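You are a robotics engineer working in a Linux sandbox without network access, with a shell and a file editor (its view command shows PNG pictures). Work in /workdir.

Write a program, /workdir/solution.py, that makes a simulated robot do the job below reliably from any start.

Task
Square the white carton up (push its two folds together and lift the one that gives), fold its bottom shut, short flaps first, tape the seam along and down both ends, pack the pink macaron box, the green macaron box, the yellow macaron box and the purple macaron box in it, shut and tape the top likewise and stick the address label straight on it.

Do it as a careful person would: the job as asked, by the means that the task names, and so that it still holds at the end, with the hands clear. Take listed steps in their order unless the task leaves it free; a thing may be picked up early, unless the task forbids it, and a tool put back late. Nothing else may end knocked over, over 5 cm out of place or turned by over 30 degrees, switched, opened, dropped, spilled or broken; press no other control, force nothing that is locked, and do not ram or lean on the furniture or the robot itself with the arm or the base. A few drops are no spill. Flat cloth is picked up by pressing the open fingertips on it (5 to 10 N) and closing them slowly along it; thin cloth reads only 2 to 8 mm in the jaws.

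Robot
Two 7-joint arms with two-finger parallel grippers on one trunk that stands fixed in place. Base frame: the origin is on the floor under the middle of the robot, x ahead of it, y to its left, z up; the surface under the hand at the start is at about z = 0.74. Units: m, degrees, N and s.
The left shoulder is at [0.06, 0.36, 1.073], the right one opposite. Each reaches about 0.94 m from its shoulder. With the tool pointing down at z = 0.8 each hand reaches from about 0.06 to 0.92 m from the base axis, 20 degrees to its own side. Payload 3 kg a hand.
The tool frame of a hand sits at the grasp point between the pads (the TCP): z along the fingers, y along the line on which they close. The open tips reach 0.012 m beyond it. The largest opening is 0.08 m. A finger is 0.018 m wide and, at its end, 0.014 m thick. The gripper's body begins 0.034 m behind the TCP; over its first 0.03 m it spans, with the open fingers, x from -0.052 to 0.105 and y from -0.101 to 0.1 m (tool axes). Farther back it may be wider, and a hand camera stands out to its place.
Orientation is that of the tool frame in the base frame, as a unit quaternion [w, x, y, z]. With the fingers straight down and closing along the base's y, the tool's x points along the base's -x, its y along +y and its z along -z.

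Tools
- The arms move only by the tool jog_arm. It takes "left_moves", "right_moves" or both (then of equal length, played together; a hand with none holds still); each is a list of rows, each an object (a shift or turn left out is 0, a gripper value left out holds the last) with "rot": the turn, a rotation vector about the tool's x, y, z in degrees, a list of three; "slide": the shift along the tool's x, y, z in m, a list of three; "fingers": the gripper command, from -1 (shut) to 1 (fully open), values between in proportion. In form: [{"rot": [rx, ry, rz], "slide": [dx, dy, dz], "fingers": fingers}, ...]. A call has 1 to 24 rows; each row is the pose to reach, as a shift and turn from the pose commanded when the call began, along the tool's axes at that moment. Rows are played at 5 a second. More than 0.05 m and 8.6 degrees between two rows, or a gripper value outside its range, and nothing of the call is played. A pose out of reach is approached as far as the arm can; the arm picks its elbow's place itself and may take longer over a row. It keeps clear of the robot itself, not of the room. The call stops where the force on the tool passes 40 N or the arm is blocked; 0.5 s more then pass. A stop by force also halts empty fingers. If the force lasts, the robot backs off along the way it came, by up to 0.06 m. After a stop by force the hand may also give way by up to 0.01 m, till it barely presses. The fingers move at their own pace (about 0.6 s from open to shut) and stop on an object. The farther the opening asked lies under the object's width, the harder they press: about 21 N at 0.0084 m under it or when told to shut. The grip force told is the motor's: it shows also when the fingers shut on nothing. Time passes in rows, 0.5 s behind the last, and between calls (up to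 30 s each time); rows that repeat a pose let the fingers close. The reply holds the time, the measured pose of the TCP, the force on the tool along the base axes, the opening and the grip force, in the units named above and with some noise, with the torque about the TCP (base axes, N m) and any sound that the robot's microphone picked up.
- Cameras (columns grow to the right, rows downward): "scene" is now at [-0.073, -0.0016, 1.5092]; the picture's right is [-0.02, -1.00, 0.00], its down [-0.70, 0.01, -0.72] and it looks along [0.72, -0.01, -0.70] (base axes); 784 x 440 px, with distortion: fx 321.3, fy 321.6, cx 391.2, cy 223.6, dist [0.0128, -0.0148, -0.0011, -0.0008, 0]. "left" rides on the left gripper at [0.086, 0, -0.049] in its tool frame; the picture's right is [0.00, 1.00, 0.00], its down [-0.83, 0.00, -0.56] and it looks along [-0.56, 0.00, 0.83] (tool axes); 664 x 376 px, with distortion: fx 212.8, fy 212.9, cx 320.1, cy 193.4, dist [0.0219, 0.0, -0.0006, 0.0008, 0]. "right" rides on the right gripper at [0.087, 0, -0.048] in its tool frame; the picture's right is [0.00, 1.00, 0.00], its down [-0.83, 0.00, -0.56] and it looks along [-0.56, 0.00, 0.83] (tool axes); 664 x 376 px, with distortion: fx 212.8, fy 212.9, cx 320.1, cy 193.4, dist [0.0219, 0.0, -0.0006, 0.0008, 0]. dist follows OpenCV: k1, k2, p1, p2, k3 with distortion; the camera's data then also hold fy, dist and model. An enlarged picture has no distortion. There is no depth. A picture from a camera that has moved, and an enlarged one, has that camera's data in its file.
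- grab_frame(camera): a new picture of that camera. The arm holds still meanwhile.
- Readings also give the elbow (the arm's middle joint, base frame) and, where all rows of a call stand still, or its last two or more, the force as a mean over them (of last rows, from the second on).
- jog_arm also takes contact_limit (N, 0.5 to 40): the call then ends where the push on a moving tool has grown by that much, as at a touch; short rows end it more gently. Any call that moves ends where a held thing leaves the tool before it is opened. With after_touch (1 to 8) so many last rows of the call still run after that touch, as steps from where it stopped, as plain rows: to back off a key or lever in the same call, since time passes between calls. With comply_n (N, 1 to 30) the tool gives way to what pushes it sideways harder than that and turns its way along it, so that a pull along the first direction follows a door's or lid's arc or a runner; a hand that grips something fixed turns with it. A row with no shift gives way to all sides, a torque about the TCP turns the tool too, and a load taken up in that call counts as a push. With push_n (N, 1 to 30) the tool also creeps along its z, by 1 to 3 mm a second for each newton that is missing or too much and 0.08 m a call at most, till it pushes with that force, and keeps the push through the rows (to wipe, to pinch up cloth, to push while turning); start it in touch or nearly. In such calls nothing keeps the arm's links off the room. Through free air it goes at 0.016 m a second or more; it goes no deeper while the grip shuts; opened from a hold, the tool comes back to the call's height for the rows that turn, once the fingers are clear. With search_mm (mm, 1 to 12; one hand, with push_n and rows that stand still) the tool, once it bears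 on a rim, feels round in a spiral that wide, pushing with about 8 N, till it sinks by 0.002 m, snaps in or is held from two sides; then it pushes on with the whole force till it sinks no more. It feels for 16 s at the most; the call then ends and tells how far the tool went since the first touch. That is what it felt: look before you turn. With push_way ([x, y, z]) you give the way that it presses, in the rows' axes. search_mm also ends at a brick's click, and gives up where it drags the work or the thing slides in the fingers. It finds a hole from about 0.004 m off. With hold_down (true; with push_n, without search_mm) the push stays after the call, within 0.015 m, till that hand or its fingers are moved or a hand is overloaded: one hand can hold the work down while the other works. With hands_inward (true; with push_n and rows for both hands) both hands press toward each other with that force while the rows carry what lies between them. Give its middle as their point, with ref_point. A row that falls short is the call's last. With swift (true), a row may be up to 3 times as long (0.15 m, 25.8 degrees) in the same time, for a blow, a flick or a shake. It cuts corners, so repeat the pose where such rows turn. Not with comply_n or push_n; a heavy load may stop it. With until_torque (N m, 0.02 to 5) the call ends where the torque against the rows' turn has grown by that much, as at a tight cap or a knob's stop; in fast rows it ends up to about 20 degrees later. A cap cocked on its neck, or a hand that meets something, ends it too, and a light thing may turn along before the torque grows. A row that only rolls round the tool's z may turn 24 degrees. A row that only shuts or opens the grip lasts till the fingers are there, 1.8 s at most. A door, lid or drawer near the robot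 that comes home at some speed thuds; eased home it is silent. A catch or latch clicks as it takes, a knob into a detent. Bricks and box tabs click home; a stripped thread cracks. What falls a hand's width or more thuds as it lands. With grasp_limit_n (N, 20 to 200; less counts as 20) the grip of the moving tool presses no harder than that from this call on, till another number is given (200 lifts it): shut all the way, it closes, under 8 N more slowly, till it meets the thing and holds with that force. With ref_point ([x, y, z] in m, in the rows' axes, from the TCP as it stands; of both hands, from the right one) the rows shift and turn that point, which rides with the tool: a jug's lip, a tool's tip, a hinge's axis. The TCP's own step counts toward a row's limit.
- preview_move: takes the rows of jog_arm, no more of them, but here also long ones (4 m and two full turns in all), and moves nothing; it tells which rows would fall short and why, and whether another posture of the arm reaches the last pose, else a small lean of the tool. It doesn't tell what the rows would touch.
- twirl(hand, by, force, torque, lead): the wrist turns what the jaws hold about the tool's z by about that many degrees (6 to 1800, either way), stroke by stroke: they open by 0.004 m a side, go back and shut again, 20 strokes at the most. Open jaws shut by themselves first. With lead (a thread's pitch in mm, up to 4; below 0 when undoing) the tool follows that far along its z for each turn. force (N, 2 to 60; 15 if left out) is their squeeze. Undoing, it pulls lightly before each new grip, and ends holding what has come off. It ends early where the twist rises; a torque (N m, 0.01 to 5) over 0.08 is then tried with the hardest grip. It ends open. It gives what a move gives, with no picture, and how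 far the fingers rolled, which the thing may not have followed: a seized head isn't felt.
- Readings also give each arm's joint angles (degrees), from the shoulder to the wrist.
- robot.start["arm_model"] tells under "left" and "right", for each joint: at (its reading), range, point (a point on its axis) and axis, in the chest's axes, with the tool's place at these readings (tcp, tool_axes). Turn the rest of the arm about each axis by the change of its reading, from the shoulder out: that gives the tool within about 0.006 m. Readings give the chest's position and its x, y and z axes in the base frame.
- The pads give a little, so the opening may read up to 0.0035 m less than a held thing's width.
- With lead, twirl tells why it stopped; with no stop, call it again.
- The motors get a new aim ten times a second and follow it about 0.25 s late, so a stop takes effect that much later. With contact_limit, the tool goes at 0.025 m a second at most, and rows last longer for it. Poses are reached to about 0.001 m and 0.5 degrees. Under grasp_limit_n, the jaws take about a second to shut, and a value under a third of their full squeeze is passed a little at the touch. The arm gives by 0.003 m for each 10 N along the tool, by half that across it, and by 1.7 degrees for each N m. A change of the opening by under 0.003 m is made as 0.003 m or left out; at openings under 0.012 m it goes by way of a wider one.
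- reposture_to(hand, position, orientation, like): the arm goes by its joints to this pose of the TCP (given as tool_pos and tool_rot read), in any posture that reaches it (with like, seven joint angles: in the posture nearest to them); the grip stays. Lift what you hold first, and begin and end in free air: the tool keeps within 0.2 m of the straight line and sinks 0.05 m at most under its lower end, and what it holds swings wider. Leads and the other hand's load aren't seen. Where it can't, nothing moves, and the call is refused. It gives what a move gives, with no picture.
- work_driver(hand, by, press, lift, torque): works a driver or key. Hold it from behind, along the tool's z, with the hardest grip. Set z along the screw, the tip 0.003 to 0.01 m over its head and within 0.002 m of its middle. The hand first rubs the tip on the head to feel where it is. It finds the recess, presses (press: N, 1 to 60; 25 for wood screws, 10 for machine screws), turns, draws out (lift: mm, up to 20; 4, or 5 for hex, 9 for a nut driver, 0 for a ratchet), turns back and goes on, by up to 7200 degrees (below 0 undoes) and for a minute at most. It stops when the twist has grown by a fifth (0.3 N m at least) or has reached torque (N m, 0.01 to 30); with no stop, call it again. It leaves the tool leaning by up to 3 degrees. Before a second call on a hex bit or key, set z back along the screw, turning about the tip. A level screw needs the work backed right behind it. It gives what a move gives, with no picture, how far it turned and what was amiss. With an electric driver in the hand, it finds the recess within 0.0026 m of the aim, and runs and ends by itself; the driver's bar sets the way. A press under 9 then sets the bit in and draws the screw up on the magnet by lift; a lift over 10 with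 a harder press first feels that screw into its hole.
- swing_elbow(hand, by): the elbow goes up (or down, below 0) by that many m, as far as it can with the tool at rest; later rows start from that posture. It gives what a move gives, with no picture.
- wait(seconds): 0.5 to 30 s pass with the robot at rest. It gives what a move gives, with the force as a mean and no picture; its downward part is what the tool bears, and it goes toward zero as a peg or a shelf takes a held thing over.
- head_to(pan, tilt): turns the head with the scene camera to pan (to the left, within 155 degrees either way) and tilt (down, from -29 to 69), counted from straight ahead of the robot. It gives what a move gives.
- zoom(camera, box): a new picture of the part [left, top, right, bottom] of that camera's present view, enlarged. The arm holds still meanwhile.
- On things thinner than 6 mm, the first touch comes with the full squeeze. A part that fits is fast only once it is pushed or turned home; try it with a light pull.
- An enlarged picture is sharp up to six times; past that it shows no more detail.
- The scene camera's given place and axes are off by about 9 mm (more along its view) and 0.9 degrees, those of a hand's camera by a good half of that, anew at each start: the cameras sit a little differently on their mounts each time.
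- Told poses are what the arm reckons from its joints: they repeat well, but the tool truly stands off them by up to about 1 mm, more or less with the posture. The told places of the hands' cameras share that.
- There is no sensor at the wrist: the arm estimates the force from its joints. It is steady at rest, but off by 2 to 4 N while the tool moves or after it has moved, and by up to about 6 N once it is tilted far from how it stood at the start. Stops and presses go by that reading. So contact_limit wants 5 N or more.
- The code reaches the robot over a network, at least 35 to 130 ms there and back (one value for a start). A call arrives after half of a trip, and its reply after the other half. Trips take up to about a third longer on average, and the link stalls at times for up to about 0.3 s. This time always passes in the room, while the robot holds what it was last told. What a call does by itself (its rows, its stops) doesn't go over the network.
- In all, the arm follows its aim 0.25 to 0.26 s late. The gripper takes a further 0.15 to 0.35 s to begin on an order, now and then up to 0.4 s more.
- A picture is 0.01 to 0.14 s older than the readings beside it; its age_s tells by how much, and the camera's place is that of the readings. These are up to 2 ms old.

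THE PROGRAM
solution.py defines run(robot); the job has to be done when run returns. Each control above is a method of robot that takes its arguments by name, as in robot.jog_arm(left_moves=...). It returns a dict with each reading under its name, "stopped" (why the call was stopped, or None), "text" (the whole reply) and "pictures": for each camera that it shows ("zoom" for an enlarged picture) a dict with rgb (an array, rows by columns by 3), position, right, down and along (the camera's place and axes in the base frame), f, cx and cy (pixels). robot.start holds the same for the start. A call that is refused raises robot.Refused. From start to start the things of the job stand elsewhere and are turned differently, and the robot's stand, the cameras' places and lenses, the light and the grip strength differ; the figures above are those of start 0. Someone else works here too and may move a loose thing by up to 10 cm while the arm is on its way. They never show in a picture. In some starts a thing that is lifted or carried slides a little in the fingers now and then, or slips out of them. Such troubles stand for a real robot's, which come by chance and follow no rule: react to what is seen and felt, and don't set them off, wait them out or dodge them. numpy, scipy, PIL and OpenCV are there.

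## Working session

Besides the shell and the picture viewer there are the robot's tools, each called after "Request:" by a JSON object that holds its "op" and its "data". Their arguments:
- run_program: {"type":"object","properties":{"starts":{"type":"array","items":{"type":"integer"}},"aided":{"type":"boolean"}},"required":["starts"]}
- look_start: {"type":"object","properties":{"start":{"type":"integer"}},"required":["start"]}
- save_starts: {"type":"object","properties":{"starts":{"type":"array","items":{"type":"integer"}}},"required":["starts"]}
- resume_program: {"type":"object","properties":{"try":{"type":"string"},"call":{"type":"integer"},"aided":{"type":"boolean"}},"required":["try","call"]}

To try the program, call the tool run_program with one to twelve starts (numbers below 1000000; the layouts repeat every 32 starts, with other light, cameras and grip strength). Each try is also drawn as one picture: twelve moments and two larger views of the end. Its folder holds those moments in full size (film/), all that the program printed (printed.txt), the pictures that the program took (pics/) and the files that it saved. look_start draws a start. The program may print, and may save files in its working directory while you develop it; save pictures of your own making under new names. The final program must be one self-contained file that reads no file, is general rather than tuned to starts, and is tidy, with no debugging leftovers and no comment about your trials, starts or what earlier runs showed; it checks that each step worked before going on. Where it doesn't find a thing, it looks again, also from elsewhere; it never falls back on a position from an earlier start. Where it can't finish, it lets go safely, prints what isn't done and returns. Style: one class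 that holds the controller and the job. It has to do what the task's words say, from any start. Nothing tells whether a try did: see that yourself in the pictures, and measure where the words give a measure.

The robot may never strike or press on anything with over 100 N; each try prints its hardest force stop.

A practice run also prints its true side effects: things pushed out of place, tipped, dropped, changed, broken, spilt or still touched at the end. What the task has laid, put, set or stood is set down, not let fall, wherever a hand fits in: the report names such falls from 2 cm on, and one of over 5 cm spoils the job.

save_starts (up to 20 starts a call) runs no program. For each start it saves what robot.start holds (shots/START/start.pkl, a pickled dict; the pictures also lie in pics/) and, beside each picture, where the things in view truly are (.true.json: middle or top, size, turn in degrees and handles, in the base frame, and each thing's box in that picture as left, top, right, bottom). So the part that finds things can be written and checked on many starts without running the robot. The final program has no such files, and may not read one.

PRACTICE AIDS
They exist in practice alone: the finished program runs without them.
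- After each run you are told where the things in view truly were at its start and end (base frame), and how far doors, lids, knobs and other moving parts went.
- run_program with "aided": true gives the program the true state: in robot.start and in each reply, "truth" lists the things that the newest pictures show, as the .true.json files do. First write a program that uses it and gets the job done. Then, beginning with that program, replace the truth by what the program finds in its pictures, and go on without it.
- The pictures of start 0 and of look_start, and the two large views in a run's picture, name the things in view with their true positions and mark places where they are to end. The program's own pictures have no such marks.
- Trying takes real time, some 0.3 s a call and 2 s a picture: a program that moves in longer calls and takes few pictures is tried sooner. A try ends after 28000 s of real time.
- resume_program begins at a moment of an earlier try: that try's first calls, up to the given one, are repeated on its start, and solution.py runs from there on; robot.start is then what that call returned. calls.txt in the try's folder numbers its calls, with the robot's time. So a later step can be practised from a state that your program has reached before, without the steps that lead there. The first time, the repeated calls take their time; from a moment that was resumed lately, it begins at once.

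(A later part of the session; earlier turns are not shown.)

```bash
cd /workdir/dev; cat head.py geo.py ctl.py
```

```text
"""Squares a flat carton up, tapes its bottom, packs four macaron boxes, tapes its top and labels it."""
import re
from itertools import product

import cv2
import numpy as np
from scipy.optimize import least_squares
from scipy.spatial.transform import Rotation

LEFT, RIGHT = HANDS = 'left', 'right'
SIDE = {LEFT: 1, RIGHT: -1}
CAMERAS = 'scene', LEFT, RIGHT
X, Y, Z = np.eye(3)

TABLE = 0.74
TIP, FINGER = 0.012, 0.009  # a fingertip's reach beyond the TCP, and half of its width
HAND_CORNERS = np.array([(x, side * y, z) for side in (-1, 1) for x, y, depths in (
    (-0.02, 0.101, (-0.034, -0.107)), (0.02, 0.101, (-0.034, -0.107)), (0.108, 0.013, (-0.047, -0.08)), (-0.052, 0.017, (-0.044, -0.081)))
    for z in depths])
PARK_JOINTS = [16, -14, -9, 125, 8, 67, -86]
TAPING_JOINTS = [-2, 16, 3, 114, 110, 88, 59]  # from here the right arm follows the whole seam within its joints' ranges

# The carton: panels from crease to crease, and where the flaps hinge when it stands.
LENGTH, WIDTH, HEIGHT, CARD, FLAP, SLOT = 0.23, 0.16, 0.111, 0.0035, 0.0818, 0.002
END_HINGE, SIDE_HINGE = (LENGTH + CARD) / 2, (WIDTH + CARD) / 2
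FLAT_HALF = np.array([HEIGHT / 2 + FLAP, (LENGTH + WIDTH) / 2])
RIM_BOTTOM_UP, RIM_UPRIGHT = TABLE + 0.1915, TABLE + 0.1128
WORK_YAW = -12  # the seam runs askew, so that the right wrist can follow it from end to end

BOX = np.array([0.138, 0.047, 0.045])
BOXES = 'pink', 'green', 'yellow', 'purple'
REACHING_GRIP = 0.007, (0, -7, 7, -15, 15, -22, 22, -28, 28)  # the depth, and the rolls to choose from, for a far box

# The tape gun's own axes: to its nose, to its blade's side, and along the axle of its roll.
HANDLE, HANDLE_MIDDLE = np.array([0.13, 0.0203, 0.028]), np.array([-0.088, -0.0165, 0.0])
GUN_ROLLER, ROLLER_RADIUS = np.array([0.1415, -0.0505, 0.0]), 0.0127
GUN_LEVEL = TABLE + 0.029
GUN_TOE = np.array([0.154, -0.063, TABLE - GUN_LEVEL])  # the corner of its nose that is the last to leave the table
TAIL = 0.05  # how far the tape runs down an end wall: just short of half-way

LABEL_LENGTH, LABEL_WIDTH, LABEL_LEVEL = 0.114, 0.076, TABLE + 0.075
STRIPE = 0.015, 0.066  # the red band that is printed across the label

# The hand's camera shows a held thing's slide along the fingers, and its swing between the pads, to within so much.
SURE_WITHIN = np.array([0, 0, 0.004, 0, 2.4, 0])

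# Hues as the log of red and of blue over green, in white light.
ROOM_LIGHT = 0.045, -0.105
HUES = dict(white=(0, 0), wood=(0.19, -0.28), pink=(0.4, 0.1), green=(-0.12, -0.38), yellow=(0.14, -0.72),
            purple=(0.2, 0.36), red=(0.95, -0.12), tape=(0.42, -0.82))


def vec(*parts):
    return np.array(parts, float)


def unit(v):
    return v / np.linalg.norm(v)


def sin(degrees):
    return np.sin(np.radians(degrees))


def cos(degrees):
    return np.cos(np.radians(degrees))


def heading(degrees):
    return vec(cos(degrees), sin(degrees), 0)


def azimuth(v):
    return np.degrees(np.arctan2(v[1], v[0]))


def wrap(degrees, period=360):
    return (degrees + period / 2) % period - period / 2


def turn(axis, degrees):
    return Rotation.from_rotvec(unit(axis) * np.radians(degrees)).as_matrix()


def turn_between(first, second):
    """The rotation vector, in degrees and in the first frame's axes, that leads to the second frame."""
    return np.degrees(Rotation.from_matrix(first.T @ second).as_rotvec())


def tool_axes(fingers, camera):
    """Tool axes with the fingers pointing one way and the hand's camera towards another."""
    z = unit(fingers)
    y = unit(np.cross(z, camera))
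    return np.column_stack([np.cross(y, z), y, z])


def leaning(outward, degrees):
    """Tool axes that point down, with the wrist leaning outward and the camera on that side."""
    return tool_axes(-Z * cos(degrees) - outward * sin(degrees), outward)


def rectangle_gap(points, centre, yaw, half):
    """How far the nearest of the points lies outside a rectangle on the table; negative inside."""
    local = np.abs((points - centre) @ turn(Z, yaw))[:, :2] - half
    return (np.linalg.norm(np.maximum(local, 0), axis=1) + np.minimum(local.max(axis=1), 0)).min()


def outline(centre, yaw, half):
    """Points all round a rectangle on the table."""
    steps = np.linspace(-1, 1, 15)
    ring = [(u, v, 0) for s in steps for u, v in ((s, -1), (s, 1), (-1, s), (1, s))]
    return centre + (np.array(ring) * [*half, 0]) @ turn(Z, yaw).T


# A solid is a list of blocks (centre, axes, half sizes). A state begins with x, y and yaw.

def set_down(state, blocks):
    """The solid made of blocks (centre, yaw, size) that are given in a thing's own level frame."""
    frame = turn(Z, state[2])
    return [(vec(*state[:2], TABLE) + frame @ centre, turn(Z, state[2] + yaw), vec(*size) / 2) for centre, yaw, size in blocks]


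def flat_solid(state):
    """The upper face of the flat carton: a short and a long panel, each with its two flaps."""
    blocks = []
    for middle, length, height in ((LENGTH / 2, WIDTH, HEIGHT - 2 * CARD), (-WIDTH / 2, LENGTH, HEIGHT)):
        blocks.append(((0, middle, 0.0126), 0, (height, length + CARD, 0)))
        blocks += [((side * (height + FLAP) / 2, middle, 0.0126), 0, (FLAP, length - 2 * SLOT, 0)) for side in (-1, 1)]
    solid = set_down(state, blocks)
    slope, crease = turn(heading(state[2]), -2), solid[0][0] - solid[0][1][:, 1] * WIDTH / 2
    return [(crease + slope @ (centre - crease), slope @ axes, half) for centre, axes, half in solid[:3]] + solid[3:]


def carton_solid(state, rim):
    """The standing carton. Its state goes on with its skew and the angles of its two short and two long flaps."""
    along, across, solid = heading(state[2]), heading(state[2] + 90 + state[3]), []
    walls = [(across, along * side * END_HINGE, WIDTH, rim - CARD) for side in (-1, 1)]
    walls += [(along, across * side * SIDE_HINGE, LENGTH, rim) for side in (-1, 1)]
    for (run, offset, length, level), angle in zip(walls, state[4:]):
        foot, outward = vec(*state[:2], 0) + offset, unit(offset - run * (offset @ run))
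        to_edge = Z * cos(angle) - outward * sin(angle)
        solid.append((foot + Z * (TABLE + level) / 2, np.column_stack([run, outward, Z]), vec(length + CARD, CARD, level - TABLE) / 2))
        solid.append((foot + Z * level + to_edge * FLAP / 2, np.column_stack([run, np.cross(to_edge, run), to_edge]),
                      vec(length - 2 * SLOT, CARD, FLAP) / 2))
    return solid


def box_solid(state):
    """A box. If it lies on something, its state goes on with its height over the table, its pitch and its roll."""
    lift, pitch, roll = state[3:] if len(state) > 3 else (0, 0, 0)
    return [(vec(*state[:2], TABLE + BOX[2] / 2 + lift), turn(Z, state[2]) @ turn(Y, pitch) @ turn(X, roll), BOX / 2)]


def gun_solid(state):
    """The red parts of the tape gun: its handle, and the hub of its roll."""
    hub = [((0.034, 0.0105, 0.054), yaw, (0.0724, 0.0194, 0)) for yaw in range(0, 180, 30)]
    return set_down(state, [(HANDLE_MIDDLE + Z * (GUN_LEVEL - TABLE), 0, HANDLE), *hub])


def label_solid(state):
    return set_down(state, [((0, 0, LABEL_LEVEL - TABLE), 0, (LABEL_LENGTH + 0.0025, LABEL_WIDTH + 0.0015, 0))])


# For each loose thing: its solid, its colour, the yaws it may have, and how wide a gap the print on it leaves in that colour.
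LOOKS = {'flat': (flat_solid, 'white', range(-40, 41, 8), 0), 'gun': (gun_solid, 'red', range(-60, 61, 8), 0),
         'label': (label_solid, 'paper', range(-50, 51, 10), 0.02),
         **{name: (box_solid, name, range(-90, 90, 10), 0.04) for name in BOXES}}


def grid(x_reach, y_reach, step):
    return np.array([(x, y, 0) for x in np.arange(-x_reach, x_reach + 1e-6, step) for y in np.arange(-y_reach, y_reach + 1e-6, step)])


def displaced(pose, change):
    """A pose (position, axes) after a shift and a turn, in degrees, about the origin."""
    rotation = Rotation.from_rotvec(np.radians(change[3:])).as_matrix()
    return rotation @ pose[0] + change[:3], rotation @ pose[1]


def first_hits(solid, eye, points):
    """How far beyond each point the ray from the eye first meets the solid."""
    centres, axes, halves = map(np.array, zip(*solid))
    ranges = np.linalg.norm(points - eye, axis=1)
    rays = np.einsum('pi,bij->pbj', (points - eye) / ranges[:, None], axes) + 1e-12
    middle, margin = np.einsum('bi,bij->bj', centres - eye, axes) / rays, (halves + 1e-5) / np.abs(rays)
    entering, leaving = (middle - margin).max(axis=2), (middle + margin).min(axis=2)
    return np.where(entering < leaving, entering, np.inf).min(axis=1) - ranges


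def on_blocks(solid, owners, spots):
    centres, axes, halves = (np.array(column)[owners] for column in zip(*solid))
    return centres + np.einsum('pij,pj->pi', axes, spots * halves)


def contour(solid, eye, spacing):
    """Samples of the solid's outline as seen from the eye: their block, spot on it, direction and outward direction."""
    samples = []
    for owner, (_, axes, half) in enumerate(solid):
        for axis in range(3):
            count = int(2 * half[axis] / spacing + 0.4)
            corners = [(u, v) for u in (1, -1)[:1 + (half[axis - 2] > 0)] for v in (1, -1)[:1 + (half[axis - 1] > 0)]]
            samples += [(owner, np.roll([(2 * index + 1) / count - 1, *corner], axis), axes[:, axis])
                        for index in range(count) for corner in corners]
    owners, spots, runs = map(np.array, zip(*samples))
    points = on_blocks(solid, owners, spots)
    outward = np.cross(runs, points - eye)
    outward /= np.linalg.norm(outward, axis=1, keepdims=True) + 1e-12
    outward *= np.sign(np.sum(outward * (points - on_blocks(solid, owners, 0 * spots)), axis=1, keepdims=True))
    inner, outer, farther = (first_hits(solid, eye, points + outward * step) for step in (-0.0003, 0.0003, 0.005))
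    seen = (np.abs(inner) < 0.004) & (outer > 0.03) & (farther > 0.03)
    return owners[seen], spots[seen], runs[seen], outward[seen]


def tones(rgb):
    """Each pixel's hue, as the log of red and of blue over green, and its brightness; both balanced on the wood."""
    smooth = cv2.GaussianBlur(rgb.astype(np.float32), (0, 0), 0.6) + 6
    hue, brightness = np.log(smooth[..., ::2] / smooth[..., 1:2]) - np.float32(ROOM_LIGHT), smooth.mean(axis=2)
    wood = np.linalg.norm(hue - HUES['wood'], axis=2) < 0.12
    if wood.mean() < 0.03:
        return np.dstack([hue, brightness / np.median(brightness)])
    return np.dstack([hue - np.median(hue[wood], axis=0) + np.float32(HUES['wood']), brightness / np.median(brightness[wood])])


def likeness(tone, colour):
    """How surely pixels are of one colour rather than of the others, from 0 to 1. Paper is a bright white."""
    if colour == 'paper':
        return likeness(tone, 'white') * np.clip((tone[..., 2] - 0.8) / 0.4, 0, 1)
    closeness = {name: np.exp(-np.linalg.norm(tone[..., :2] - np.float32(hue), axis=-1) / 0.04) for name, hue in HUES.items()}
    return closeness[colour] / sum(closeness.values())


def sample(image, pixels):
    """The image's values at an array of pixels; NaN outside."""
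    flat = pixels.reshape(-1, 2).astype(np.float32)
    rows = np.resize(flat, (len(flat) // 1024 + 1, 1024, 2))
    values = cv2.remap(image, rows, None, cv2.INTER_LINEAR, borderValue=(np.nan,) * 3)
    return values.reshape(-1, *image.shape[2:])[:len(flat)].reshape(pixels.shape[:-1] + image.shape[2:])


class Packer:
    """The controller of both arms and the packing job."""

    def __init__(self, robot):
        self.robot = robot
        self.readings = robot.start
        self.aim = {hand: self.measured(hand) for hand in HANDS}
        self.sounds = []
        self.things = {}  # name: (centre, yaw) as last seen
        self.table_edge, self.table_back, self.table_side = None, None, None  # x, x and y; a wall stands at the side
        self.centre, self.yaw, self.rim = None, None, RIM_BOTTOM_UP  # the standing carton
        self.unpacked = list(BOXES)
        self.fallen = {}  # for boxes that slipped out of the fingers: (height, tilt) of how they lie
        self.carton_views = []
        self.held = None  # the gun or a box, while a hand holds it
        self.gun_home = None  # (centre, axes) from where the gun was taken
        self.lane = 0.0  # how far to the left of the seam the tape gun is steered
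        self.set_up_cameras()

    # ------------------------------------------------------------------ controller

    def call(self, control, **arguments):
        reply = getattr(self.robot, control)(**arguments)
        if 'left_tool_pos' in reply:
            self.readings = reply
        self.sounds += re.findall(r'heard:(.*)', reply['text'])
        return reply

    def heard(self, sound):
        return any(sound in line for line in self.sounds)

    def measured(self, hand):
        w, x, y, z = self.readings[hand + '_tool_rot']
        return vec(*self.readings[hand + '_tool_pos']), Rotation.from_quat([x, y, z, w]).as_matrix()

    def opening(self, hand):
        return self.readings[hand + '_opening']

    def force(self, hand):
        return vec(*self.readings[hand + '_contact_force'])

    @staticmethod
    def require(condition, trouble):
        if not condition:
            raise RuntimeError(trouble)

    def interpolate(self, ways, speed, spin, gently):
        """Rows of (position, axes, opening) that take the hands through their waypoints in step."""
        rows = {hand: [] for hand in ways}
        last = {hand: self.aim[hand] for hand in ways}
        for index in range(max(map(len, ways.values()))):
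            legs, count = {}, 1
            for hand, way in ways.items():
                position, axes, opening = (*way[min(index, len(way) - 1)], None)[:3]
                shift, twist = position - last[hand][0], turn_between(last[hand][1], axes)
                legs[hand] = (*last[hand], shift, np.radians(twist), opening)
                last[hand] = position, axes
                seconds = max(np.linalg.norm(shift) / speed, np.linalg.norm(twist) / spin) * (np.pi / 2 if gently else 1)
                count = max(count, int(np.ceil(5 * seconds - 1e-6)))
            parts = np.arange(1, count + 1) / count
            if gently:
                parts = (1 - np.cos(np.pi * parts)) / 2
            for hand, (position, axes, shift, twist, opening) in legs.items():
                rows[hand] += [(position + shift * part, axes @ Rotation.from_rotvec(twist * part).as_matrix(), opening)
                               for part in parts]
        return rows

    def jog_row(self, hand, position, axes, opening):
        origin, base = self.aim[hand]
        row = {'slide': (base.T @ (position - origin)).tolist(), 'rot': turn_between(base, axes).tolist()}
        if opening is not None:
            row['fingers'] = float(np.clip(opening / 0.04 - 1, -1, 1))
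        return row

    def move(self, left=(), right=(), speed=0.22, spin=41, hold=0.0, gently=False, may_stop=False, **options):
        """Moves through waypoints (position, axes[, opening]); tells whether the last one was reached."""
        ways = {hand: way for hand, way in zip(HANDS, (left, right)) if len(way)}
        rows = {hand: way + way[-1:] * round(5 * hold) for hand, way in self.interpolate(ways, speed, spin, gently).items()}
        for first in range(0, max(map(len, rows.values())), 24):
            part = {hand: way[first:first + 24] for hand, way in rows.items()}
            moves = {hand + '_moves': [self.jog_row(hand, *row) for row in way] for hand, way in part.items()}
            trouble = self.call('jog_arm', **moves, **options)['stopped']
            for hand, way in part.items():
                position, axes = self.measured(hand)
                self.aim[hand] = way[-1][:2]
                if np.linalg.norm(position - way[-1][0]) > 0.02 or np.linalg.norm(turn_between(axes, way[-1][1])) > 8:
                    trouble = trouble or f'the {hand} hand fell short of its goal'
            if trouble:
                self.aim = {hand: self.measured(hand) for hand in HANDS}
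                if 'left the tool' in trouble:
                    self.held = None
                self.require(may_stop, trouble)
                return False
        return True

    def move_one(self, hand, *way, **options):
        return self.move(**{hand: way}, **options)

    def move_both(self, pairs, **options):
        return self.move([pair[0] for pair in pairs], [pair[1] for pair in pairs], **options)

    def shifted(self, hand, shift, opening=None):
        position, axes = self.aim[hand]
        return position + shift, axes, opening

    def set_fingers(self, hand, opening, **options):
        return self.move_one(hand, self.shifted(hand, 0, opening), **options)

    @staticmethod
    def park_pose(hand):
        return vec(0.54, 0.28 * SIDE[hand], TABLE + 0.39), leaning(Y * SIDE[hand], 10), 0.08

    def park(self, *hands):
        """Takes hands up and aside, where they hide nothing, look at the table's middle and sit well."""
        hands = hands or HANDS
        ways = {}
        for hand in hands:
            position, axes = self.aim[hand]
            ways[hand] = [self.shifted(hand, Z * max(0, self.rim + 0.13 - position[2]))]
            if np.linalg.norm(turn_between(axes, self.park_pose(hand)[1])) < 115:
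                ways[hand].append(self.park_pose(hand))
        self.move(**ways, may_stop=True)
        for hand in hands:
            cramped = np.abs(vec(*self.readings[hand + '_joint angles']) - PARK_JOINTS).max() > 12
            if cramped or np.linalg.norm(self.aim[hand][0] - self.park_pose(hand)[0]) > 0.005:
                self.take_posture(hand, self.park_pose(hand), PARK_JOINTS)

    def take_posture(self, hand, pose, joints):
        x, y, z, w = Rotation.from_matrix(pose[1]).as_quat().tolist()
        self.call('reposture_to', hand=hand, position=pose[0].tolist(), orientation=[w, x, y, z], like=joints)
        self.aim[hand] = self.measured(hand)
```

```bash
cd /workdir/dev; cat see.py find.py
```

```text
    # ------------------------------------------------------------------ cameras

    def set_up_cameras(self):
        """Notes how each camera is said to sit: on its hand's tool frame, or in the base frame."""
        self.mounts, self.corrections = {}, {camera: np.zeros(6) for camera in CAMERAS}
        for camera in CAMERAS:
            self.note_mount(camera, self.robot.start['pictures'][camera])

    def note_mount(self, camera, view):
        origin, base = self.carrier(camera)
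        axes = np.column_stack([view['right'], view['down'], view['along']])
        self.mounts[camera] = dict(place=base.T @ (view['position'] - origin), axes=base.T @ axes, f=view['f'],
                                   middle=vec(view['cx'], view['cy']), size=vec(*view['rgb'].shape[1::-1]))

    def carrier(self, camera):
        return self.measured(camera) if camera in HANDS else (np.zeros(3), np.eye(3))

    def picture(self, camera, points=None):
        """An undistorted picture, enlarged on the given points."""
        mount, (origin, base) = self.mounts[camera], self.carrier(camera)
        low, high = np.zeros(2), mount['size']
        if points is not None:
            local = ((points - origin) @ base - mount['place']) @ mount['axes']
            pixels = mount['f'] * local[:, :2] / np.maximum(local[:, 2:], 0.01) + mount['middle']
            low = np.clip(pixels.min(axis=0), 0, mount['size'] - 60)
            high = np.clip(pixels.max(axis=0), low + 60, mount['size'])
        view = self.call('zoom', camera=camera, box=[int(edge) for edge in (*low, *high)])['pictures']['zoom']
        return dict(view, camera=camera, tones=tones(view['rgb']))

    def eye(self, view):
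        """Where the camera truly was, and its axes."""
        correction, axes = self.corrections[view['camera']], np.column_stack([view['right'], view['down'], view['along']])
        return view['position'] + axes @ correction[:3], axes @ Rotation.from_rotvec(np.radians(correction[3:])).as_matrix()

    def project(self, view, points):
        position, axes = self.eye(view)
        local = (points - position) @ axes
        return view['f'] * local[..., :2] / np.maximum(local[..., 2:], 0.005) + (view['cx'], view['cy'])

    def colour_at(self, view, colour, points):
        return np.nan_to_num(likeness(sample(view['tones'], self.project(view, points)), colour))

    def search(self, model, colour, state, views, shifts, yaws, step, fill=0.0):
        """The state, among shifts and yaws, whose outline best parts a colour from its surroundings."""
        maps = []
        for view in views:
            pixel = np.linalg.norm(model(state)[0][0] - view['position']) / view['f']
            size = 2 * int(min(fill / pixel, 120) / 2) + 1
            filled = cv2.morphologyEx(likeness(view['tones'], colour), cv2.MORPH_CLOSE, np.ones((size, size), np.uint8))
            maps.append(cv2.GaussianBlur(filled, (0, 0), 0.3 * step / pixel))
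        best = -np.inf, state
        for yaw in yaws:
            turned = vec(*state[:2], yaw, *state[3:])
            solid, contrasts = model(turned), []
            for view, colour_map in zip(views, maps):
                owners, spots, _, outward = contour(solid, self.eye(view)[0], 0.015)
                points = on_blocks(solid, owners, spots) + shifts[:, None]
                inside, outside = (sample(colour_map, self.project(view, points + outward * side * 0.7 * step)) for side in (-1, 1))
                contrasts.append(np.nan_to_num(inside - outside))
            scores = np.hstack(contrasts).mean(axis=1)
            if scores.max() > best[0]:
                turned[:2] += shifts[scores.argmax(), :2]
                best = scores.max(), turned
        return best[1]

    def match_edges(self, solid, colour, view, reach):
        """For each outline sample in view, the strongest edge within reach that has the colour on its inner side."""
        position = self.eye(view)[0]
        owners, spots, runs, outward = contour(solid, position, 0.006)
        points = on_blocks(solid, owners, spots)
        pixels = self.project(view, points)
        tangents = self.project(view, points + runs * 0.001) - pixels
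        tangents /= np.linalg.norm(tangents, axis=1, keepdims=True)
        normals = tangents[:, ::-1] * (1, -1)
        scale = np.sum((self.project(view, points + outward * 0.001) - pixels) * normals, axis=1) / 0.001
        normals, scale = normals * np.sign(scale)[:, None], np.abs(scale)
        shown = np.isfinite(sample(view['tones'], pixels)[:, 0])
        if not shown.any():
            return None
        owners, spots, pixels, tangents, normals, scale = (part[shown] for part in (owners, spots, pixels, tangents, normals, scale))
        width = np.maximum(reach * scale, 2)[:, None]
        steps = np.arange(-int(width.max()) - 4, int(width.max()) + 4.1, 0.5)
        lines = pixels[:, None] + normals[:, None] * steps[:, None]
        profiles = np.mean([sample(view['tones'], lines + tangents[:, None] * aside) for aside in (-3, -1.5, 0, 1.5, 3)], axis=0)
        alike, inner, outer = likeness(profiles, colour), profiles[:, 3:-7], profiles[:, 7:-3]
        change = np.hypot(np.linalg.norm((outer - inner)[..., :2], axis=2), (outer - inner)[..., 2] / (outer + inner)[..., 2])
        strength, steps = np.nan_to_num(change * alike[:, :-10] * (1 - 0.5 * alike[:, 10:])), steps[5:-5]
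        peaks = np.zeros_like(strength)
        peaks[:, 1:-1] = strength[:, 1:-1] * (change[:, 1:-1] >= np.maximum(change[:, :-2], change[:, 2:]))
        best = (np.minimum(peaks, 0.3) * np.exp(-(steps / width) ** 2) * (np.abs(steps) <= width)).argmax(axis=1)
        weights = np.clip(peaks[np.arange(len(best)), best] / 0.1 - 0.15, 0, 1) * (best > 0)
        return dict(view=view, owners=owners, spots=spots, normals=normals / scale[:, None], weights=weights,
                    found=pixels + normals * steps[best, None])

    def misfits(self, solid, match):
        """How far, in metres, the outline lies from the edges that were matched to it."""
        pixels = self.project(match['view'], on_blocks(solid, match['owners'], match['spots']))
        return np.sum((pixels - match['found']) * match['normals'], axis=1)

    def fit(self, model, colour, guess, spread, views, reaches=(0.012, 0.006, 0.003, 0.002)):
        """Refines a state on the pictures' edges; also tells what share of the outline they bear out."""
        state, share = vec(*guess), 0.0
        for reach in reaches:
            matches = [match for view in views if (match := self.match_edges(model(state), colour, view, reach))]
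            if not matches:
                return state, 0.0

            def residuals(deviations):
                solid = model(guess + deviations * spread)
                misfit = np.concatenate([self.misfits(solid, match) for match in matches]) / (0.25 * reach)
                return np.concatenate([weights * np.sign(misfit) * np.sqrt(np.log1p(misfit ** 2)), deviations])

            weights = np.concatenate([match['weights'] for match in matches])
            state = guess + spread * least_squares(residuals, (state - guess) / spread, method='lm', ftol=1e-4, xtol=1e-4).x
            solid = model(state)
            share = np.mean(weights * (np.abs(np.concatenate([self.misfits(solid, match) for match in matches])) < 0.0015))
        return state, share

    def locate(self, look, views, guess, reach, spread=()):
        """The state of a thing within reach of a guess, and the share of its outline that the pictures bear out."""
        model, colour, yaws, fill = look
        state = self.search(model, colour, guess, views, grid(*reach, 0.01), yaws, 0.012, fill)
        state = self.search(model, colour, state, views, grid(0.02, 0.02, 0.004), state[2] + np.arange(-9, 10, 3), 0.005, fill)
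        return self.fit(model, colour, state, vec(0.02, 0.02, 10, *spread), views, (0.01, 0.006, 0.003, 0.002))

    def views_of(self, centre, reach, cameras, top=TABLE + 0.08):
        ring = outline(centre * [1, 1, 0], 0, reach)
        return [self.picture(camera, np.vstack([ring + Z * TABLE, ring + Z * top])) for camera in cameras]

    # ------------------------------------------------------------------ finding things

    @staticmethod
    def lookout(hand, x, y, height, bearing):
        return vec(x, y, TABLE + height), leaning(heading(bearing * SIDE[hand]), 0), 0.08

    def note_thing(self, name, state):
        self.things[name] = vec(*state[:2], 0), state[2]
        if name in self.fallen:
            centre, axes, _ = box_solid(state)[0]
            self.fallen[name] = centre[2] - TABLE - BOX[2] / 2, axes @ turn(Z, -state[2])

    def look_for(self, name, views, guess, reach):
        """A loose thing's state, and the share of it that shows. A box that has fallen may lie askew on something."""
        flat, share = self.locate(LOOKS[name], views, guess, reach)
        if name not in self.fallen or share > 0.85:
            return flat, share
        to_eye = views[-1]['position'] - vec(*flat[:2], TABLE + BOX[2] / 2)
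        guesses = [vec(*(flat[:2] + to_eye[:2] / to_eye[2] * lift), flat[2], lift, pitch, 0) for lift, pitch in ((0.025, -20), (0.025, 20), (0.045, 0))]
        askew = max((self.fit(box_solid, name, guess, vec(0.02, 0.02, 10, 0.015, 12, 10), views, (0.02, 0.012, 0.006, 0.003, 0.002))
                     for guess in guesses), key=lambda find: find[1])
        return askew if askew[1] > share + 0.1 and askew[0][3] > 0.004 else (flat, share)

    def scan_table(self, names):
        """Searches the whole table for things: from the head and with the parked hands, from several places if need be."""
        hands = [hand for hand in HANDS if np.linalg.norm(self.aim[hand][0] - self.park_pose(hand)[0]) < 0.02]
        finds = {name: [] for name in names}
        for x, y, bearing, least in ((0.55, 0.38, 160, 0.55), (0.68, 0.3, 100, 0.45), (0.62, 0.4, 60, 0.28)):
            views = {hand: self.views_of(vec(0.68, 0.33 * SIDE[hand], 0), (0.27, 0.38), ['scene']) for hand in HANDS}
            if hands:
                self.move(**{hand: [self.lookout(hand, x, y * SIDE[hand], 0.38, bearing)] for hand in hands})
                for hand in hands:
                    views[hand].append(self.picture(hand))
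                self.park(*hands)
            for name in list(finds):
                finds[name] += [self.look_for(name, views[hand], vec(0.68, lane * SIDE[hand], 0), (0.25, 0.17))
                                for hand in HANDS for lane in (0.16, 0.48)]
                state, share = max(finds[name], key=lambda find: find[1])
                if share > least:
                    self.note_thing(name, state)
                    del finds[name]
            if not finds:
                return
        self.require(False, 'these things are not to be seen: ' + ', '.join(finds))

    def sight(self, name, cameras, least):
        """Looks for a thing round its last place, and notes where it is if enough of it shows."""
        centre = self.things[name][0]
        views = self.views_of(centre, (0.22, 0.3) if name == 'flat' else (0.2, 0.2), cameras)
        state, share = self.look_for(name, views, centre, (0.12, 0.12))
        if share > least:
            self.note_thing(name, state)
        return share > least

    def find_thing(self, name, least=0.6):
        if not self.sight(name, ['scene'], least):
            self.scan_table([name])

    def has_moved(self, name, hands, cameras=None):
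        """Looks at a thing once more just before the hands go down to it."""
        centre, yaw = self.things[name]
        if not self.sight(name, cameras or hands, 0.38):
            self.park(*hands)
            self.scan_table([name])
            return True
        return np.linalg.norm(self.things[name][0] - centre) > 0.015 or abs(wrap(self.things[name][1] - yaw, 180)) > 8

    def calibrate(self):
        """Learns how the three cameras truly sit, from views of the flat carton; tells whether these agree."""
        def model(state):
            self.corrections = dict(zip(CAMERAS, state[3:].reshape(3, 6)))
            return flat_solid(state)

        self.corrections, self.things['flat'] = dict.fromkeys(CAMERAS, np.zeros(6)), (vec(0.65, 0, 0), 0)
        self.find_thing('flat', 0.4)
        centre, yaw = self.things['flat']
        views = self.views_of(centre, (0.2, 0.25), CAMERAS)
        for ahead, aside, height, bearing in ((0.055, 0.2, 0.33, 40), (-0.13, 0.15, 0.33, 160), (-0.03, 0.13, 0.15, 110)):
            self.move(**{hand: [self.lookout(hand, centre[0] + ahead, centre[1] + aside * SIDE[hand], height, bearing)] for hand in HANDS})
            views += self.views_of(centre, (0.2, 0.25), HANDS)
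        self.park()
        spread = np.concatenate([(0.05, 0.05, 10), np.repeat([0.007, 0.7, 0.004, 0.4, 0.004, 0.4], 3)])
        state, share = self.fit(model, 'white', vec(*centre[:2], yaw, *np.zeros(18)), spread, views, (0.025, 0.015, 0.008, 0.004, 0.002, 0.002))
        self.note_thing('flat', state)
        return share > 0.6 and not self.has_moved('flat', HANDS, ['scene'])

    def measure_table(self):
        """Notes where the table's top begins, and where it ends on the right."""
        view, = self.views_of(vec(0.65, -0.3, 0), (0.35, 0.55), ['scene'])
        depths, sides = np.arange(0.33, 0.7, 0.004), np.arange(-0.85, -0.4, 0.004)
        points = np.array([[(x, y, TABLE) for y in np.arange(-0.12, 0.16, 0.01)] for x in depths])
        lit = np.median(sample(view['tones'], self.project(view, points))[..., 2], axis=1) > 0.8
        self.require(lit.any(), 'the table is not to be seen')
        self.table_edge = depths[lit].min()
        points = np.array([[(self.table_edge + x, y, TABLE) for x in np.arange(0.04, 0.5, 0.01)] for y in sides])
        wooden = self.colour_at(view, 'wood', points).mean(axis=1) > 0.35
        self.require(wooden.any(), 'the end of the table is not to be seen')
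        self.table_side = sides[wooden].min()

    def measure_depth(self):
        """Notes how far back the middle of the table is bare."""
        view, = self.views_of(vec(0.8, 0, 0), (0.2, 0.2), ['scene'])
        depths = np.arange(0.7, 1, 0.004)
        points = np.array([[(x, y, TABLE) for y in np.arange(-0.12, 0.16, 0.01)] for x in depths])
        self.table_back = depths[self.colour_at(view, 'wood', points).mean(axis=1) > 0.75].max(initial=self.table_edge + 0.4)

    def survey(self):
        self.park()
        self.call('head_to', pan=0, tilt=47)
        self.note_mount('scene', self.call('grab_frame', camera='scene')['pictures']['scene'])
        self.require(any(self.calibrate() for _ in range(3)), 'the cameras do not agree on the flat carton')
        self.measure_table()
        self.measure_depth()
        self.scan_table(['gun', 'label', *BOXES])

    def find_carton(self, short, long):
        """Finds the standing carton; tells whether it is there with its short and long flaps at about these angles."""
        flaps = vec(short, short, long, long)
        look = lambda state: carton_solid(state, self.rim), 'white', self.yaw + np.arange(-24, 25, 8), 0
        self.carton_views = self.views_of(self.centre, (0.22, 0.22), CAMERAS, self.rim + FLAP)
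        finds = [self.locate(look, self.carton_views, vec(*self.centre[:2], self.yaw, 0, *flaps), (reach, reach), (3, 10, 10, 10, 10))
                 for reach in (0.02, 0.12)]
        state, share = max(finds, key=lambda find: find[1])
        if share < 0.38:
            return False
        self.centre, self.yaw = vec(*state[:2], 0), state[2]
        return np.abs(state[4:] - flaps).max() < 22

    def colour_share(self, views, colour, points):
        return np.max([self.colour_at(view, colour, np.array(points)) for view in views], axis=0).mean()

    def seam_is_taped(self):
        top = [self.on_carton(along, across, self.rim + CARD / 2) for along in np.linspace(-0.1, 0.1, 21) for across in (-0.01, 0.01)]
        end = [self.on_carton(-END_HINGE - CARD / 2, across, self.rim - down) for down in (0.012, 0.02, 0.028) for across in (-0.01, 0.01)]
        return all(self.colour_share(self.carton_views, 'tape', points) > 0.7 for points in (top, end))

    def box_is_inside(self, name):
        lids = [self.on_carton(along, across, TABLE + 2 * CARD + BOX[2]) for along, across, _ in grid(LENGTH / 2, WIDTH / 2, 0.003)]
        return self.colour_share(self.carton_views, name, lids) > 0.025

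    def find_stripe(self, views, place, slope):
        """The yaw, against the carton's, of a label near a place, judged by its red stripe; None if it does not show."""
        def stripe(state):
            return [(vec(state[0], state[1], state[3]), turn(Z, state[2]) @ turn(Y, state[4]), vec(*STRIPE, 0) / 2)]

        look = stripe, 'red', self.yaw + np.arange(-40, 41, 8), 0.008
        state, share = self.locate(look, views, vec(*place[:2], 0, place[2], slope), (0.06, 0.06), (0.004, 5))
        return state[2] - self.yaw if share > 0.25 else None

    # ------------------------------------------------------------------ holding things

    def take_hold(self, hand, grasp, colour, middle, size, squeeze):
        """Shuts the fingers on a coloured block of a thing, with the hand at a grasp (point, axes) in the thing's own frame."""
        self.set_fingers(hand, 0, grasp_limit_n=squeeze)
        if abs(self.opening(hand) - size[1]) > 0.011:
            return False
        (position, axes), (point, tool) = self.aim[hand], grasp
        level = turn(Z, azimuth(axes @ tool.T @ X))
        self.held = dict(hand=hand, pose=(-tool.T @ point, tool.T), home=(position - level @ point, level),
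                         colour=colour, middle=middle, size=size)
        state, share = self.seen_in_fingers()
        self.held['misjudged'] = np.clip(state, -SURE_WITHIN, SURE_WITHIN) * (share > 0.4)
        return True

    def seen_in_fingers(self):
        """The held thing's shift and turn in the tool frame, as the hand's camera shows them, and the share of it that shows."""
        held = self.held
        (position, axes), views = self.measured(held['hand']), [self.picture(held['hand'])]

        def block(state):
            centre, own_axes = displaced(held['pose'], state)
            return [(position + axes @ (centre + own_axes @ held['middle']), axes @ own_axes, held['size'] / 2)]

        return max((self.fit(block, held['colour'], vec(0, 0, 0, 0, pitch, 0), vec(1e-5, 0.002, 0.01, 1, 10, 1), views,
                             (0.012, 0.008, 0.005, 0.003, 0.002, 0.001)) for pitch in (0, -16, 16)), key=lambda find: find[1])

    def still_holds(self):
        if self.held and self.opening(self.held['hand']) < self.held['size'][1] / 2:
            self.held = None
        return self.held is not None

    def allow_for_slip(self):
        """Follows the held thing if it has slid or swung between the pads; tells whether it still sits nearly as it did."""
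        self.require(self.still_holds(), 'a held thing slipped out of the fingers')
        state, share = self.seen_in_fingers()
        slip = (state - self.held['misjudged']) * (SURE_WITHIN > 0)
        if share > 0.4 and (np.abs(slip) > 0.7 * SURE_WITHIN).any():
            self.held['pose'] = displaced(self.held['pose'], slip)
        return share > 0.4 and (np.abs(slip) <= 2.5 * SURE_WITHIN).all()

    def unless_dropped(self, work, *arguments):
        """Does work with a thing in the hand; tells whether it stayed there till it was let go."""
        try:
            work(*arguments)
        except RuntimeError:
            if self.still_holds():
                raise
            return False
        return True

    def holding(self, centre, own_axes):
        """The hand's pose that puts the held thing at a pose."""
        offset, axes_in_tool = self.held['pose']
        axes = own_axes @ axes_in_tool.T
        return centre - axes @ offset, axes, None

    def release(self, opening, back):
        hand = self.held['hand']
        self.set_fingers(hand, opening, hold=0.4)
        self.held = None
        self.move_one(hand, self.shifted(hand, -back * self.aim[hand][1][:, 2]), speed=0.06)

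    def put_down(self, centre, own_axes, lift):
        """Carries the held thing over a place on the table, and lowers it till it stands."""
        hand = self.held['hand']
        self.move_one(hand, *(self.hovering(hand, self.holding(centre, own_axes), height) for height in (lift, 0.09)),
                      speed=0.14, spin=35, gently=True)
        self.allow_for_slip()
        self.move_one(hand, self.holding(centre + Z * 0.035, own_axes), speed=0.05)
        standing = self.holding(centre - Z * 0.002, own_axes)
        for _ in range(3):
            self.move_one(hand, standing, contact_limit=8, may_stop=True)
            self.require(self.still_holds(), 'a held thing slipped out of the fingers')
            if self.aim[hand][0][2] < standing[0][2] + 0.008:
                break
        self.release(self.held['size'][1] + 0.03, 0.05)
```

```bash
cd /workdir/dev; cat dbg.py mk.py x7.py /tmp/p.py; cat dryall.sh
```

```text
# ======================================================================= development only
import inspect, os, pickle, time, traceback
np.set_printoptions(precision=4, suppress=True, linewidth=200)
T0 = time.time()
EDGES = [.476, .424, .38, .48, .476, .472, .428, .428, .424, .38, .432, .432, .38, .48, .384, .432]
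BACKS = [.976, .896, .804, .944, .892, .98, .9, .916, .92, .844, .82, .896, .852, .944, .84, .876]
NAMES = dict({b: b + ' macaron box' for b in BOXES}, gun='red tape gun', label='address label')
def log(*a):
    with open('log.txt', 'a') as f: f.write(' '.join(str(x) for x in a) + '\n')
def start_no(): return int(re.search(r'_start(\d+)', os.getcwd()).group(1))
def block(c, half, z0, z1):
    return np.array([c + vec(i * half[0], j * half[1], z) for i in (-1, 1) for j in (-1, 1) for z in (z0, z1)])
SIDES = [-.59, -.54, -.59, -.59, -.54, -.59, -.59, -.64, -.69, -.69, -.54, -.69, -.59, -.57, -.64, -.585]
class Logged(Packer):
    def __init__(s, robot):
        s.n = 0; s.truth = {}; s.fresh = {}; s.np = 0; s.stage = ''
        s.note(robot.start)
        if RESUME:
            robot.start.setdefault('pictures', {})
            s.set_up_cameras = lambda: None
        super().__init__(robot)
        if RESUME:
            s.__dict__.update(pickle.loads(RESUME[start_no()]))
            log('resumed at', s.stage, s.n)
    def note(s, rep):
        if rep.get('truth'): s.fresh = {t['name']: t for t in rep['truth']}; s.truth.update(s.fresh)
    def where(s):
        st = [f'{f.function}:{f.lineno}' for f in inspect.stack(0)[2:9] if f.function not in ('move', 'move_one', 'move_both', 'call', 'set_fingers', 'run', 'go', 'picture', '<listcomp>', 'views_of')]
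        return '<'.join(st[:2])
    def call(s, control, **k):
        s.n += 1
        rep = super().call(control, **k); s.note(rep)
        if control not in ('zoom', 'grab_frame'):
            open('full.txt', 'a').write('#%d %s\n%s\n' % (s.n, s.where(), rep['text']))
            hands = [h for h in HANDS if h + '_moves' in k or k.get('hand') == h] or HANDS
            out = ['#%d t%.0f %s %s' % (s.n, s.readings['time'], s.where(), '' if control == 'jog_arm' else control)]
            for h in HANDS:
                F = s.force(h)
                if h in hands: out.append('%s%s F%s o%.0f' % (h[0].upper(), np.round(s.measured(h)[0] * 1000).astype(int), np.round(F).astype(int), s.opening(h) * 1000))
                elif np.linalg.norm(F) > 6: out.append('%s F%s' % (h[0], np.round(F).astype(int)))
            if s.held and s.held['colour'] == 'red': out.append('T%s' % np.round(s.readings['right_torque'], 1)); out.append(s.gun_truth())
            out += re.findall(r'heard:.*', rep['text'])
            if rep['stopped']: out.append('STOP ' + rep['stopped'][:110]); open('stops.txt', 'a').write('#%d %s\n' % (s.n, rep['text']))
            for b in BOXES:
                t = s.fresh.get(NAMES[b])
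                for h in HANDS:
                    if t and .03 < s.opening(h) < .06 and np.linalg.norm(t['centre'] - s.measured(h)[0]) < .06: out.append('%s%s t%.0f' % (b, np.round(s.measured(h)[1].T @ (t['centre'] - s.measured(h)[0]) * 1000).astype(int), t['tilt']))
            log(re.sub(r'\[ +', '[', re.sub(' +', ' ', ' '.join(out))), '|', s.ct())
        return rep
    def gun_truth(s):
        t = s.fresh.get('red tape gun')
        if not t: return ''
        p, M = s.measured(RIGHT)
        return 'g%.0f gun%s t%s' % (s.readings['right_gripper_force'], np.round((M.T @ (vec(*t['centre']) - p) - s.held['pose'][0]) * 1000).astype(int), t.get('tilt'))
    def ct(s):
        out = []
        for n, t in s.fresh.items():
            if n == 'white carton inside': out.append('in%s y%.0f' % (np.round(vec(*t.get('top', t.get('centre'))) * 1000).astype(int), t['yaw']))
            elif n.startswith('white carton ') and abs(t['now']) > 2.5: out.append(''.join(w[0] for w in n.split()[2:]) + '%.0f' % t['now'])
        return ' '.join(sorted(out))
    def picture(s, camera, points=None):
        v = super().picture(camera, points); s.np += 1
        os.makedirs('views', exist_ok=True)
        d = dict(v, tones=None, corrections=dict(s.corrections), held=s.held, rgb=cv2.imencode('.png', v['rgb'])[1], truth=dict(s.truth), fresh=dict(s.fresh), where=s.where(), stage=s.stage, n=s.n, tag=getattr(s, 'tag', ''),
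                 hands={h: (*s.measured(h), s.opening(h)) for h in HANDS}, guess=(s.centre, s.yaw, s.rim), mounts=s.mounts, things=dict(s.things))
        pickle.dump(d, open('views/%03d_%s.pkl' % (s.n, camera), 'wb'))
        return v
    KEEP = 'n truth things table_edge table_back table_side centre yaw rim held corrections mounts stage unpacked gun_home fallen'.split()
    def save(s, name):
        s.stage = name
        pickle.dump({k: getattr(s, k) for k in s.KEEP if hasattr(s, k)}, open('state_%s.pkl' % name, 'wb'))
        log('=== stage', name, 'after call', s.n, 't=%.0f wall=%.0f' % (s.readings['time'], time.time() - T0))
    def steps(s):
        def wrapped(i, f):
            def go():
                s.save(str(i))
                try: f()
                except Exception: log(traceback.format_exc()[-700:]); raise
                if i == LAST: s.save(str(i + 1))
            return go
        first = int(s.stage) if s.stage else 0
        return [(n, wrapped(i, f)) for i, (n, f) in enumerate(super().steps())][first:LAST + 1]
    def true_thing(s, name):
        T = s.truth
        if name == 'flat':
            i = T['white carton inside']; a = heading(i['yaw'])
            if 'white carton' in s.fresh: c = vec(*T['white carton']['centre']) + a * .08
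            else: c = vec(*i['top']) + np.cross(Z, a) * .05 + a * .08
            return c * [1, 1, 0], wrap(i['yaw'] + 90, 180)
        t = T[NAMES[name]]
        return vec(*t['centre']) * [1, 1, 0], wrap(t['yaw'] + 90, 180) if name == 'label' else t['yaw']
    def true_carton(s):
        T = s.fresh; i = T['white carton inside']; a = heading(i['yaw']); p = vec(*i['top']) * [1, 1, 0]
        th = [T[k]['now'] if 'back' not in k else 180 - T[k]['now'] for k in ('white carton left wall', 'white carton right wall', 'white carton back wall') if k in T]
        th = th[0] if th else 90
        m = np.cross(Z, a) * (1 if s.rim == RIM_BOTTOM_UP else -1)
        if 'white carton' in T: m = np.cross(Z, a) * np.sign(np.cross(Z, a) @ (p - T['white carton']['centre']))
        return p + .08 * (a * cos(th) + m * (sin(th) - 1)), wrap(i['yaw'] - 20, 180) + 20, th
    def err(s, name):
        try:
            if name != 'flat' and NAMES[name] not in s.fresh: return 'no truth'
            c, y = s.true_thing(name); e = s.things[name]
            return 'err %s %.0f' % (np.round((e[0] - c)[:2] * 1000).astype(int), wrap(e[1] - y, 180))
        except KeyError: return 'no truth'
    def locate(s, *a, **k):
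        r = super().locate(*a, **k); s.shares = getattr(s, 'shares', [])[-3:] + [r]; return r
    def look_for(s, name, *a):
        r = super().look_for(name, *a); flat = s.shares[-1][1]; s.shares[-1] = r
        if name in s.fallen and r[1] > .25: log('   fallen', np.round(r[0], 3), '%.2f (flat %.2f)' % (r[1], flat), s.fresh.get(NAMES[name]))
        return r
    def sight(s, name, cameras, least):
        s.tag = 'sight ' + name; old = s.things[name]; ok = super().sight(name, cameras, least)
        log('  sight', name, cameras, ok, '%.2f' % s.shares[-1][1], 'moved', np.round((s.things[name][0] - old[0])[:2] * 1000).astype(int), s.err(name)); return ok
    def scan_table(s, names):
        s.tag = 'scan'; N = list(names); super().scan_table(names); s.fresh = dict(s.truth)
        log('  scan', ' | '.join('%s %s %.0f %s' % (n, np.round(s.things[n][0][:2], 3), s.things[n][1], s.err(n)) for n in N), 'edge', s.table_edge, s.table_back, s.table_side)
    def calibrate(s):
        s.tag = 'calib'; ok = super().calibrate()
        log('  calib', ok, (np.array(list(s.corrections.values())) * ([1000] * 3 + [1] * 3)).round(1).tolist()); return ok
    def find_carton(s, short, long):
        s.tag = 'carton %d %d' % (short, long); old = s.centre, s.yaw; ok = super().find_carton(short, long)
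        st, sh = max(s.shares[-2:], key=lambda f: f[1])
        try: c, yaw, th = s.true_carton(); e = 'err %s %.1f' % (np.round((st[:2] - c[:2]) * 1000).astype(int), wrap(st[2] - yaw, 180))
        except KeyError: e = ''
        log('  carton', ok, '%.2f' % sh, np.round(st[3:]).astype(int), 'moved', np.round((s.centre - old[0])[:2] * 1000).astype(int), round(s.yaw - old[1]), e)
        return ok
    def seen_in_fingers(s):
        s.tag = 'held ' + s.held['colour']; st, sh = super().seen_in_fingers()
        log('  held', np.round(st[[2, 4]] * [1000, 1], 1), '%.2f' % sh); return st, sh
    def colour_share(s, views, colour, points):
        r = super().colour_share(views, colour, points); log('  share', colour, '%.3f' % r); return r
    def views_of(s, centre, reach, *a):
        if reach == (0.1, 0.1): s.tag = 'label in hand'
        return super().views_of(centre, reach, *a)
    def find_stripe(s, views, place, slope):
        r = super().find_stripe(views, place, slope); st, sh = s.shares[-1]; t = s.fresh.get('address label')
        log('  stripe', r, '%.2f' % sh, np.round((st[:2] - place[:2]) * 1000), t and (t['centre'], wrap(t['yaw'] + 90 - s.yaw, 180), t['tilt'])); return r
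def run(robot):
    CLASS(robot).run()
#!/usr/bin/env python3
"""mk.py final | mk.py CLASS [last=N] [from=TRY:STAGE] [see=file] [extra=file]"""
import sys,glob,re,py_compile
a=dict(x.split('=') for x in sys.argv[2:]); D='/workdir/dev/'
src=''.join(open(D+f).read() for f in ('head.py','geo.py','ctl.py','see.py','find.py','job.py'))
if sys.argv[1]!='final':
    res={}
    if 'from' in a:
        t,st=a['from'].split(':')
        for f in sorted(glob.glob(f'/workdir/runs/{t}_start*/state_{st}.pkl')):
            import pickle; res[int(re.search(r'_start(\d+)',f).group(1))]=open(f,'rb').read(); print(f,'call',pickle.load(open(f,'rb'))['n'])
    src+=open(D+'dbg.py').read()+(open(D+a['extra']).read() if 'extra' in a else '')+f'\nRESUME={res!r}\nLAST={a.get("last",7)}\nCLASS={sys.argv[1]}\n'
open('/workdir/solution.py','w').write(src); py_compile.compile('/workdir/solution.py',doraise=True)

# injected drops: start -> list of (stage, function in the stack, nth matching jog call, share of its rows played first)
DROPS = {
 1: [('4', 'purple lower_into_carton', 2, .3), ('6', 'red use_gun', 3, .5)],
 3: [('4', 'purple lower_into_carton', 2, .5), ('6', 'red tape_top', 1, .5)],
 4: [('4', 'yellow lower_into_carton', 1, 1.), ('6', 'red put_down', 1, .5)],
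 5: [('4', 'purple lower_into_carton', 2, .7), ('6', 'red tape_top', 3, .5)],
 6: [('4', 'purple lower_into_carton', 3, .5), ('6', 'red put_down', 2, .5)],
 9: [('4', 'green lower_into_carton', 2, .45), ('6', 'red round_corner', 1, .9)],
 10: [('4', 'purple lower_into_carton', 2, .4), ('6', 'red use_gun', 2, .9)],
 13: [('4', 'yellow lower_into_carton', 2, .4), ('6', 'red lay_strip', 1, .9)],
 15: [('4', 'pink lower_into_carton', 2, .6), ('6', 'red put_down', 1, .1)],
}
class Exp(Logged):
    def call(s, control, **k):
        if control == 'jog_arm' and s.held:
            s.counts = getattr(s, 'counts', {}); hand = s.held['hand']; names = [f.function for f in inspect.stack(0)[1:14]]
            for d in DROPS.get(start_no() % 32, []):
                colour, f = d[1].split()
                if d[0] == s.stage and colour == s.held['colour'] and f in names and hand + '_moves' in k:
                    s.counts[d] = s.counts.get(d, 0) + 1
                    if s.counts[d] == d[2]:
                        rows = k[hand + '_moves']; rows = rows[:max(1, int(len(rows) * d[3]))]
                        log('INJECT', d); super().call('jog_arm', **{hand + '_moves': rows})
                        rep = super().call('jog_arm', **{hand + '_moves': [{'fingers': 1}] * 4})
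                        return dict(rep, stopped='injected: the held thing left the tool')
        return super().call(control, **k)
import re
def sub(f,a,b,n=1):
    s=open(f).read(); assert s.count(a)==n,(f,a,s.count(a)); open(f,'w').write(s.replace(a,b))
#!/bin/bash
cd /workdir/dev; echo $@ | tr ' ' '\n' | xargs -P2 -I{} sh -c 'python3 dry2.py {} > /tmp/dry{}.txt 2>&1'; for n in $@; do echo == $n; grep -v repost /tmp/dry$n.txt | grep -v "^The carton\|^sim time\|^packing"| uniq | cut -c1-200|head -6; done
```

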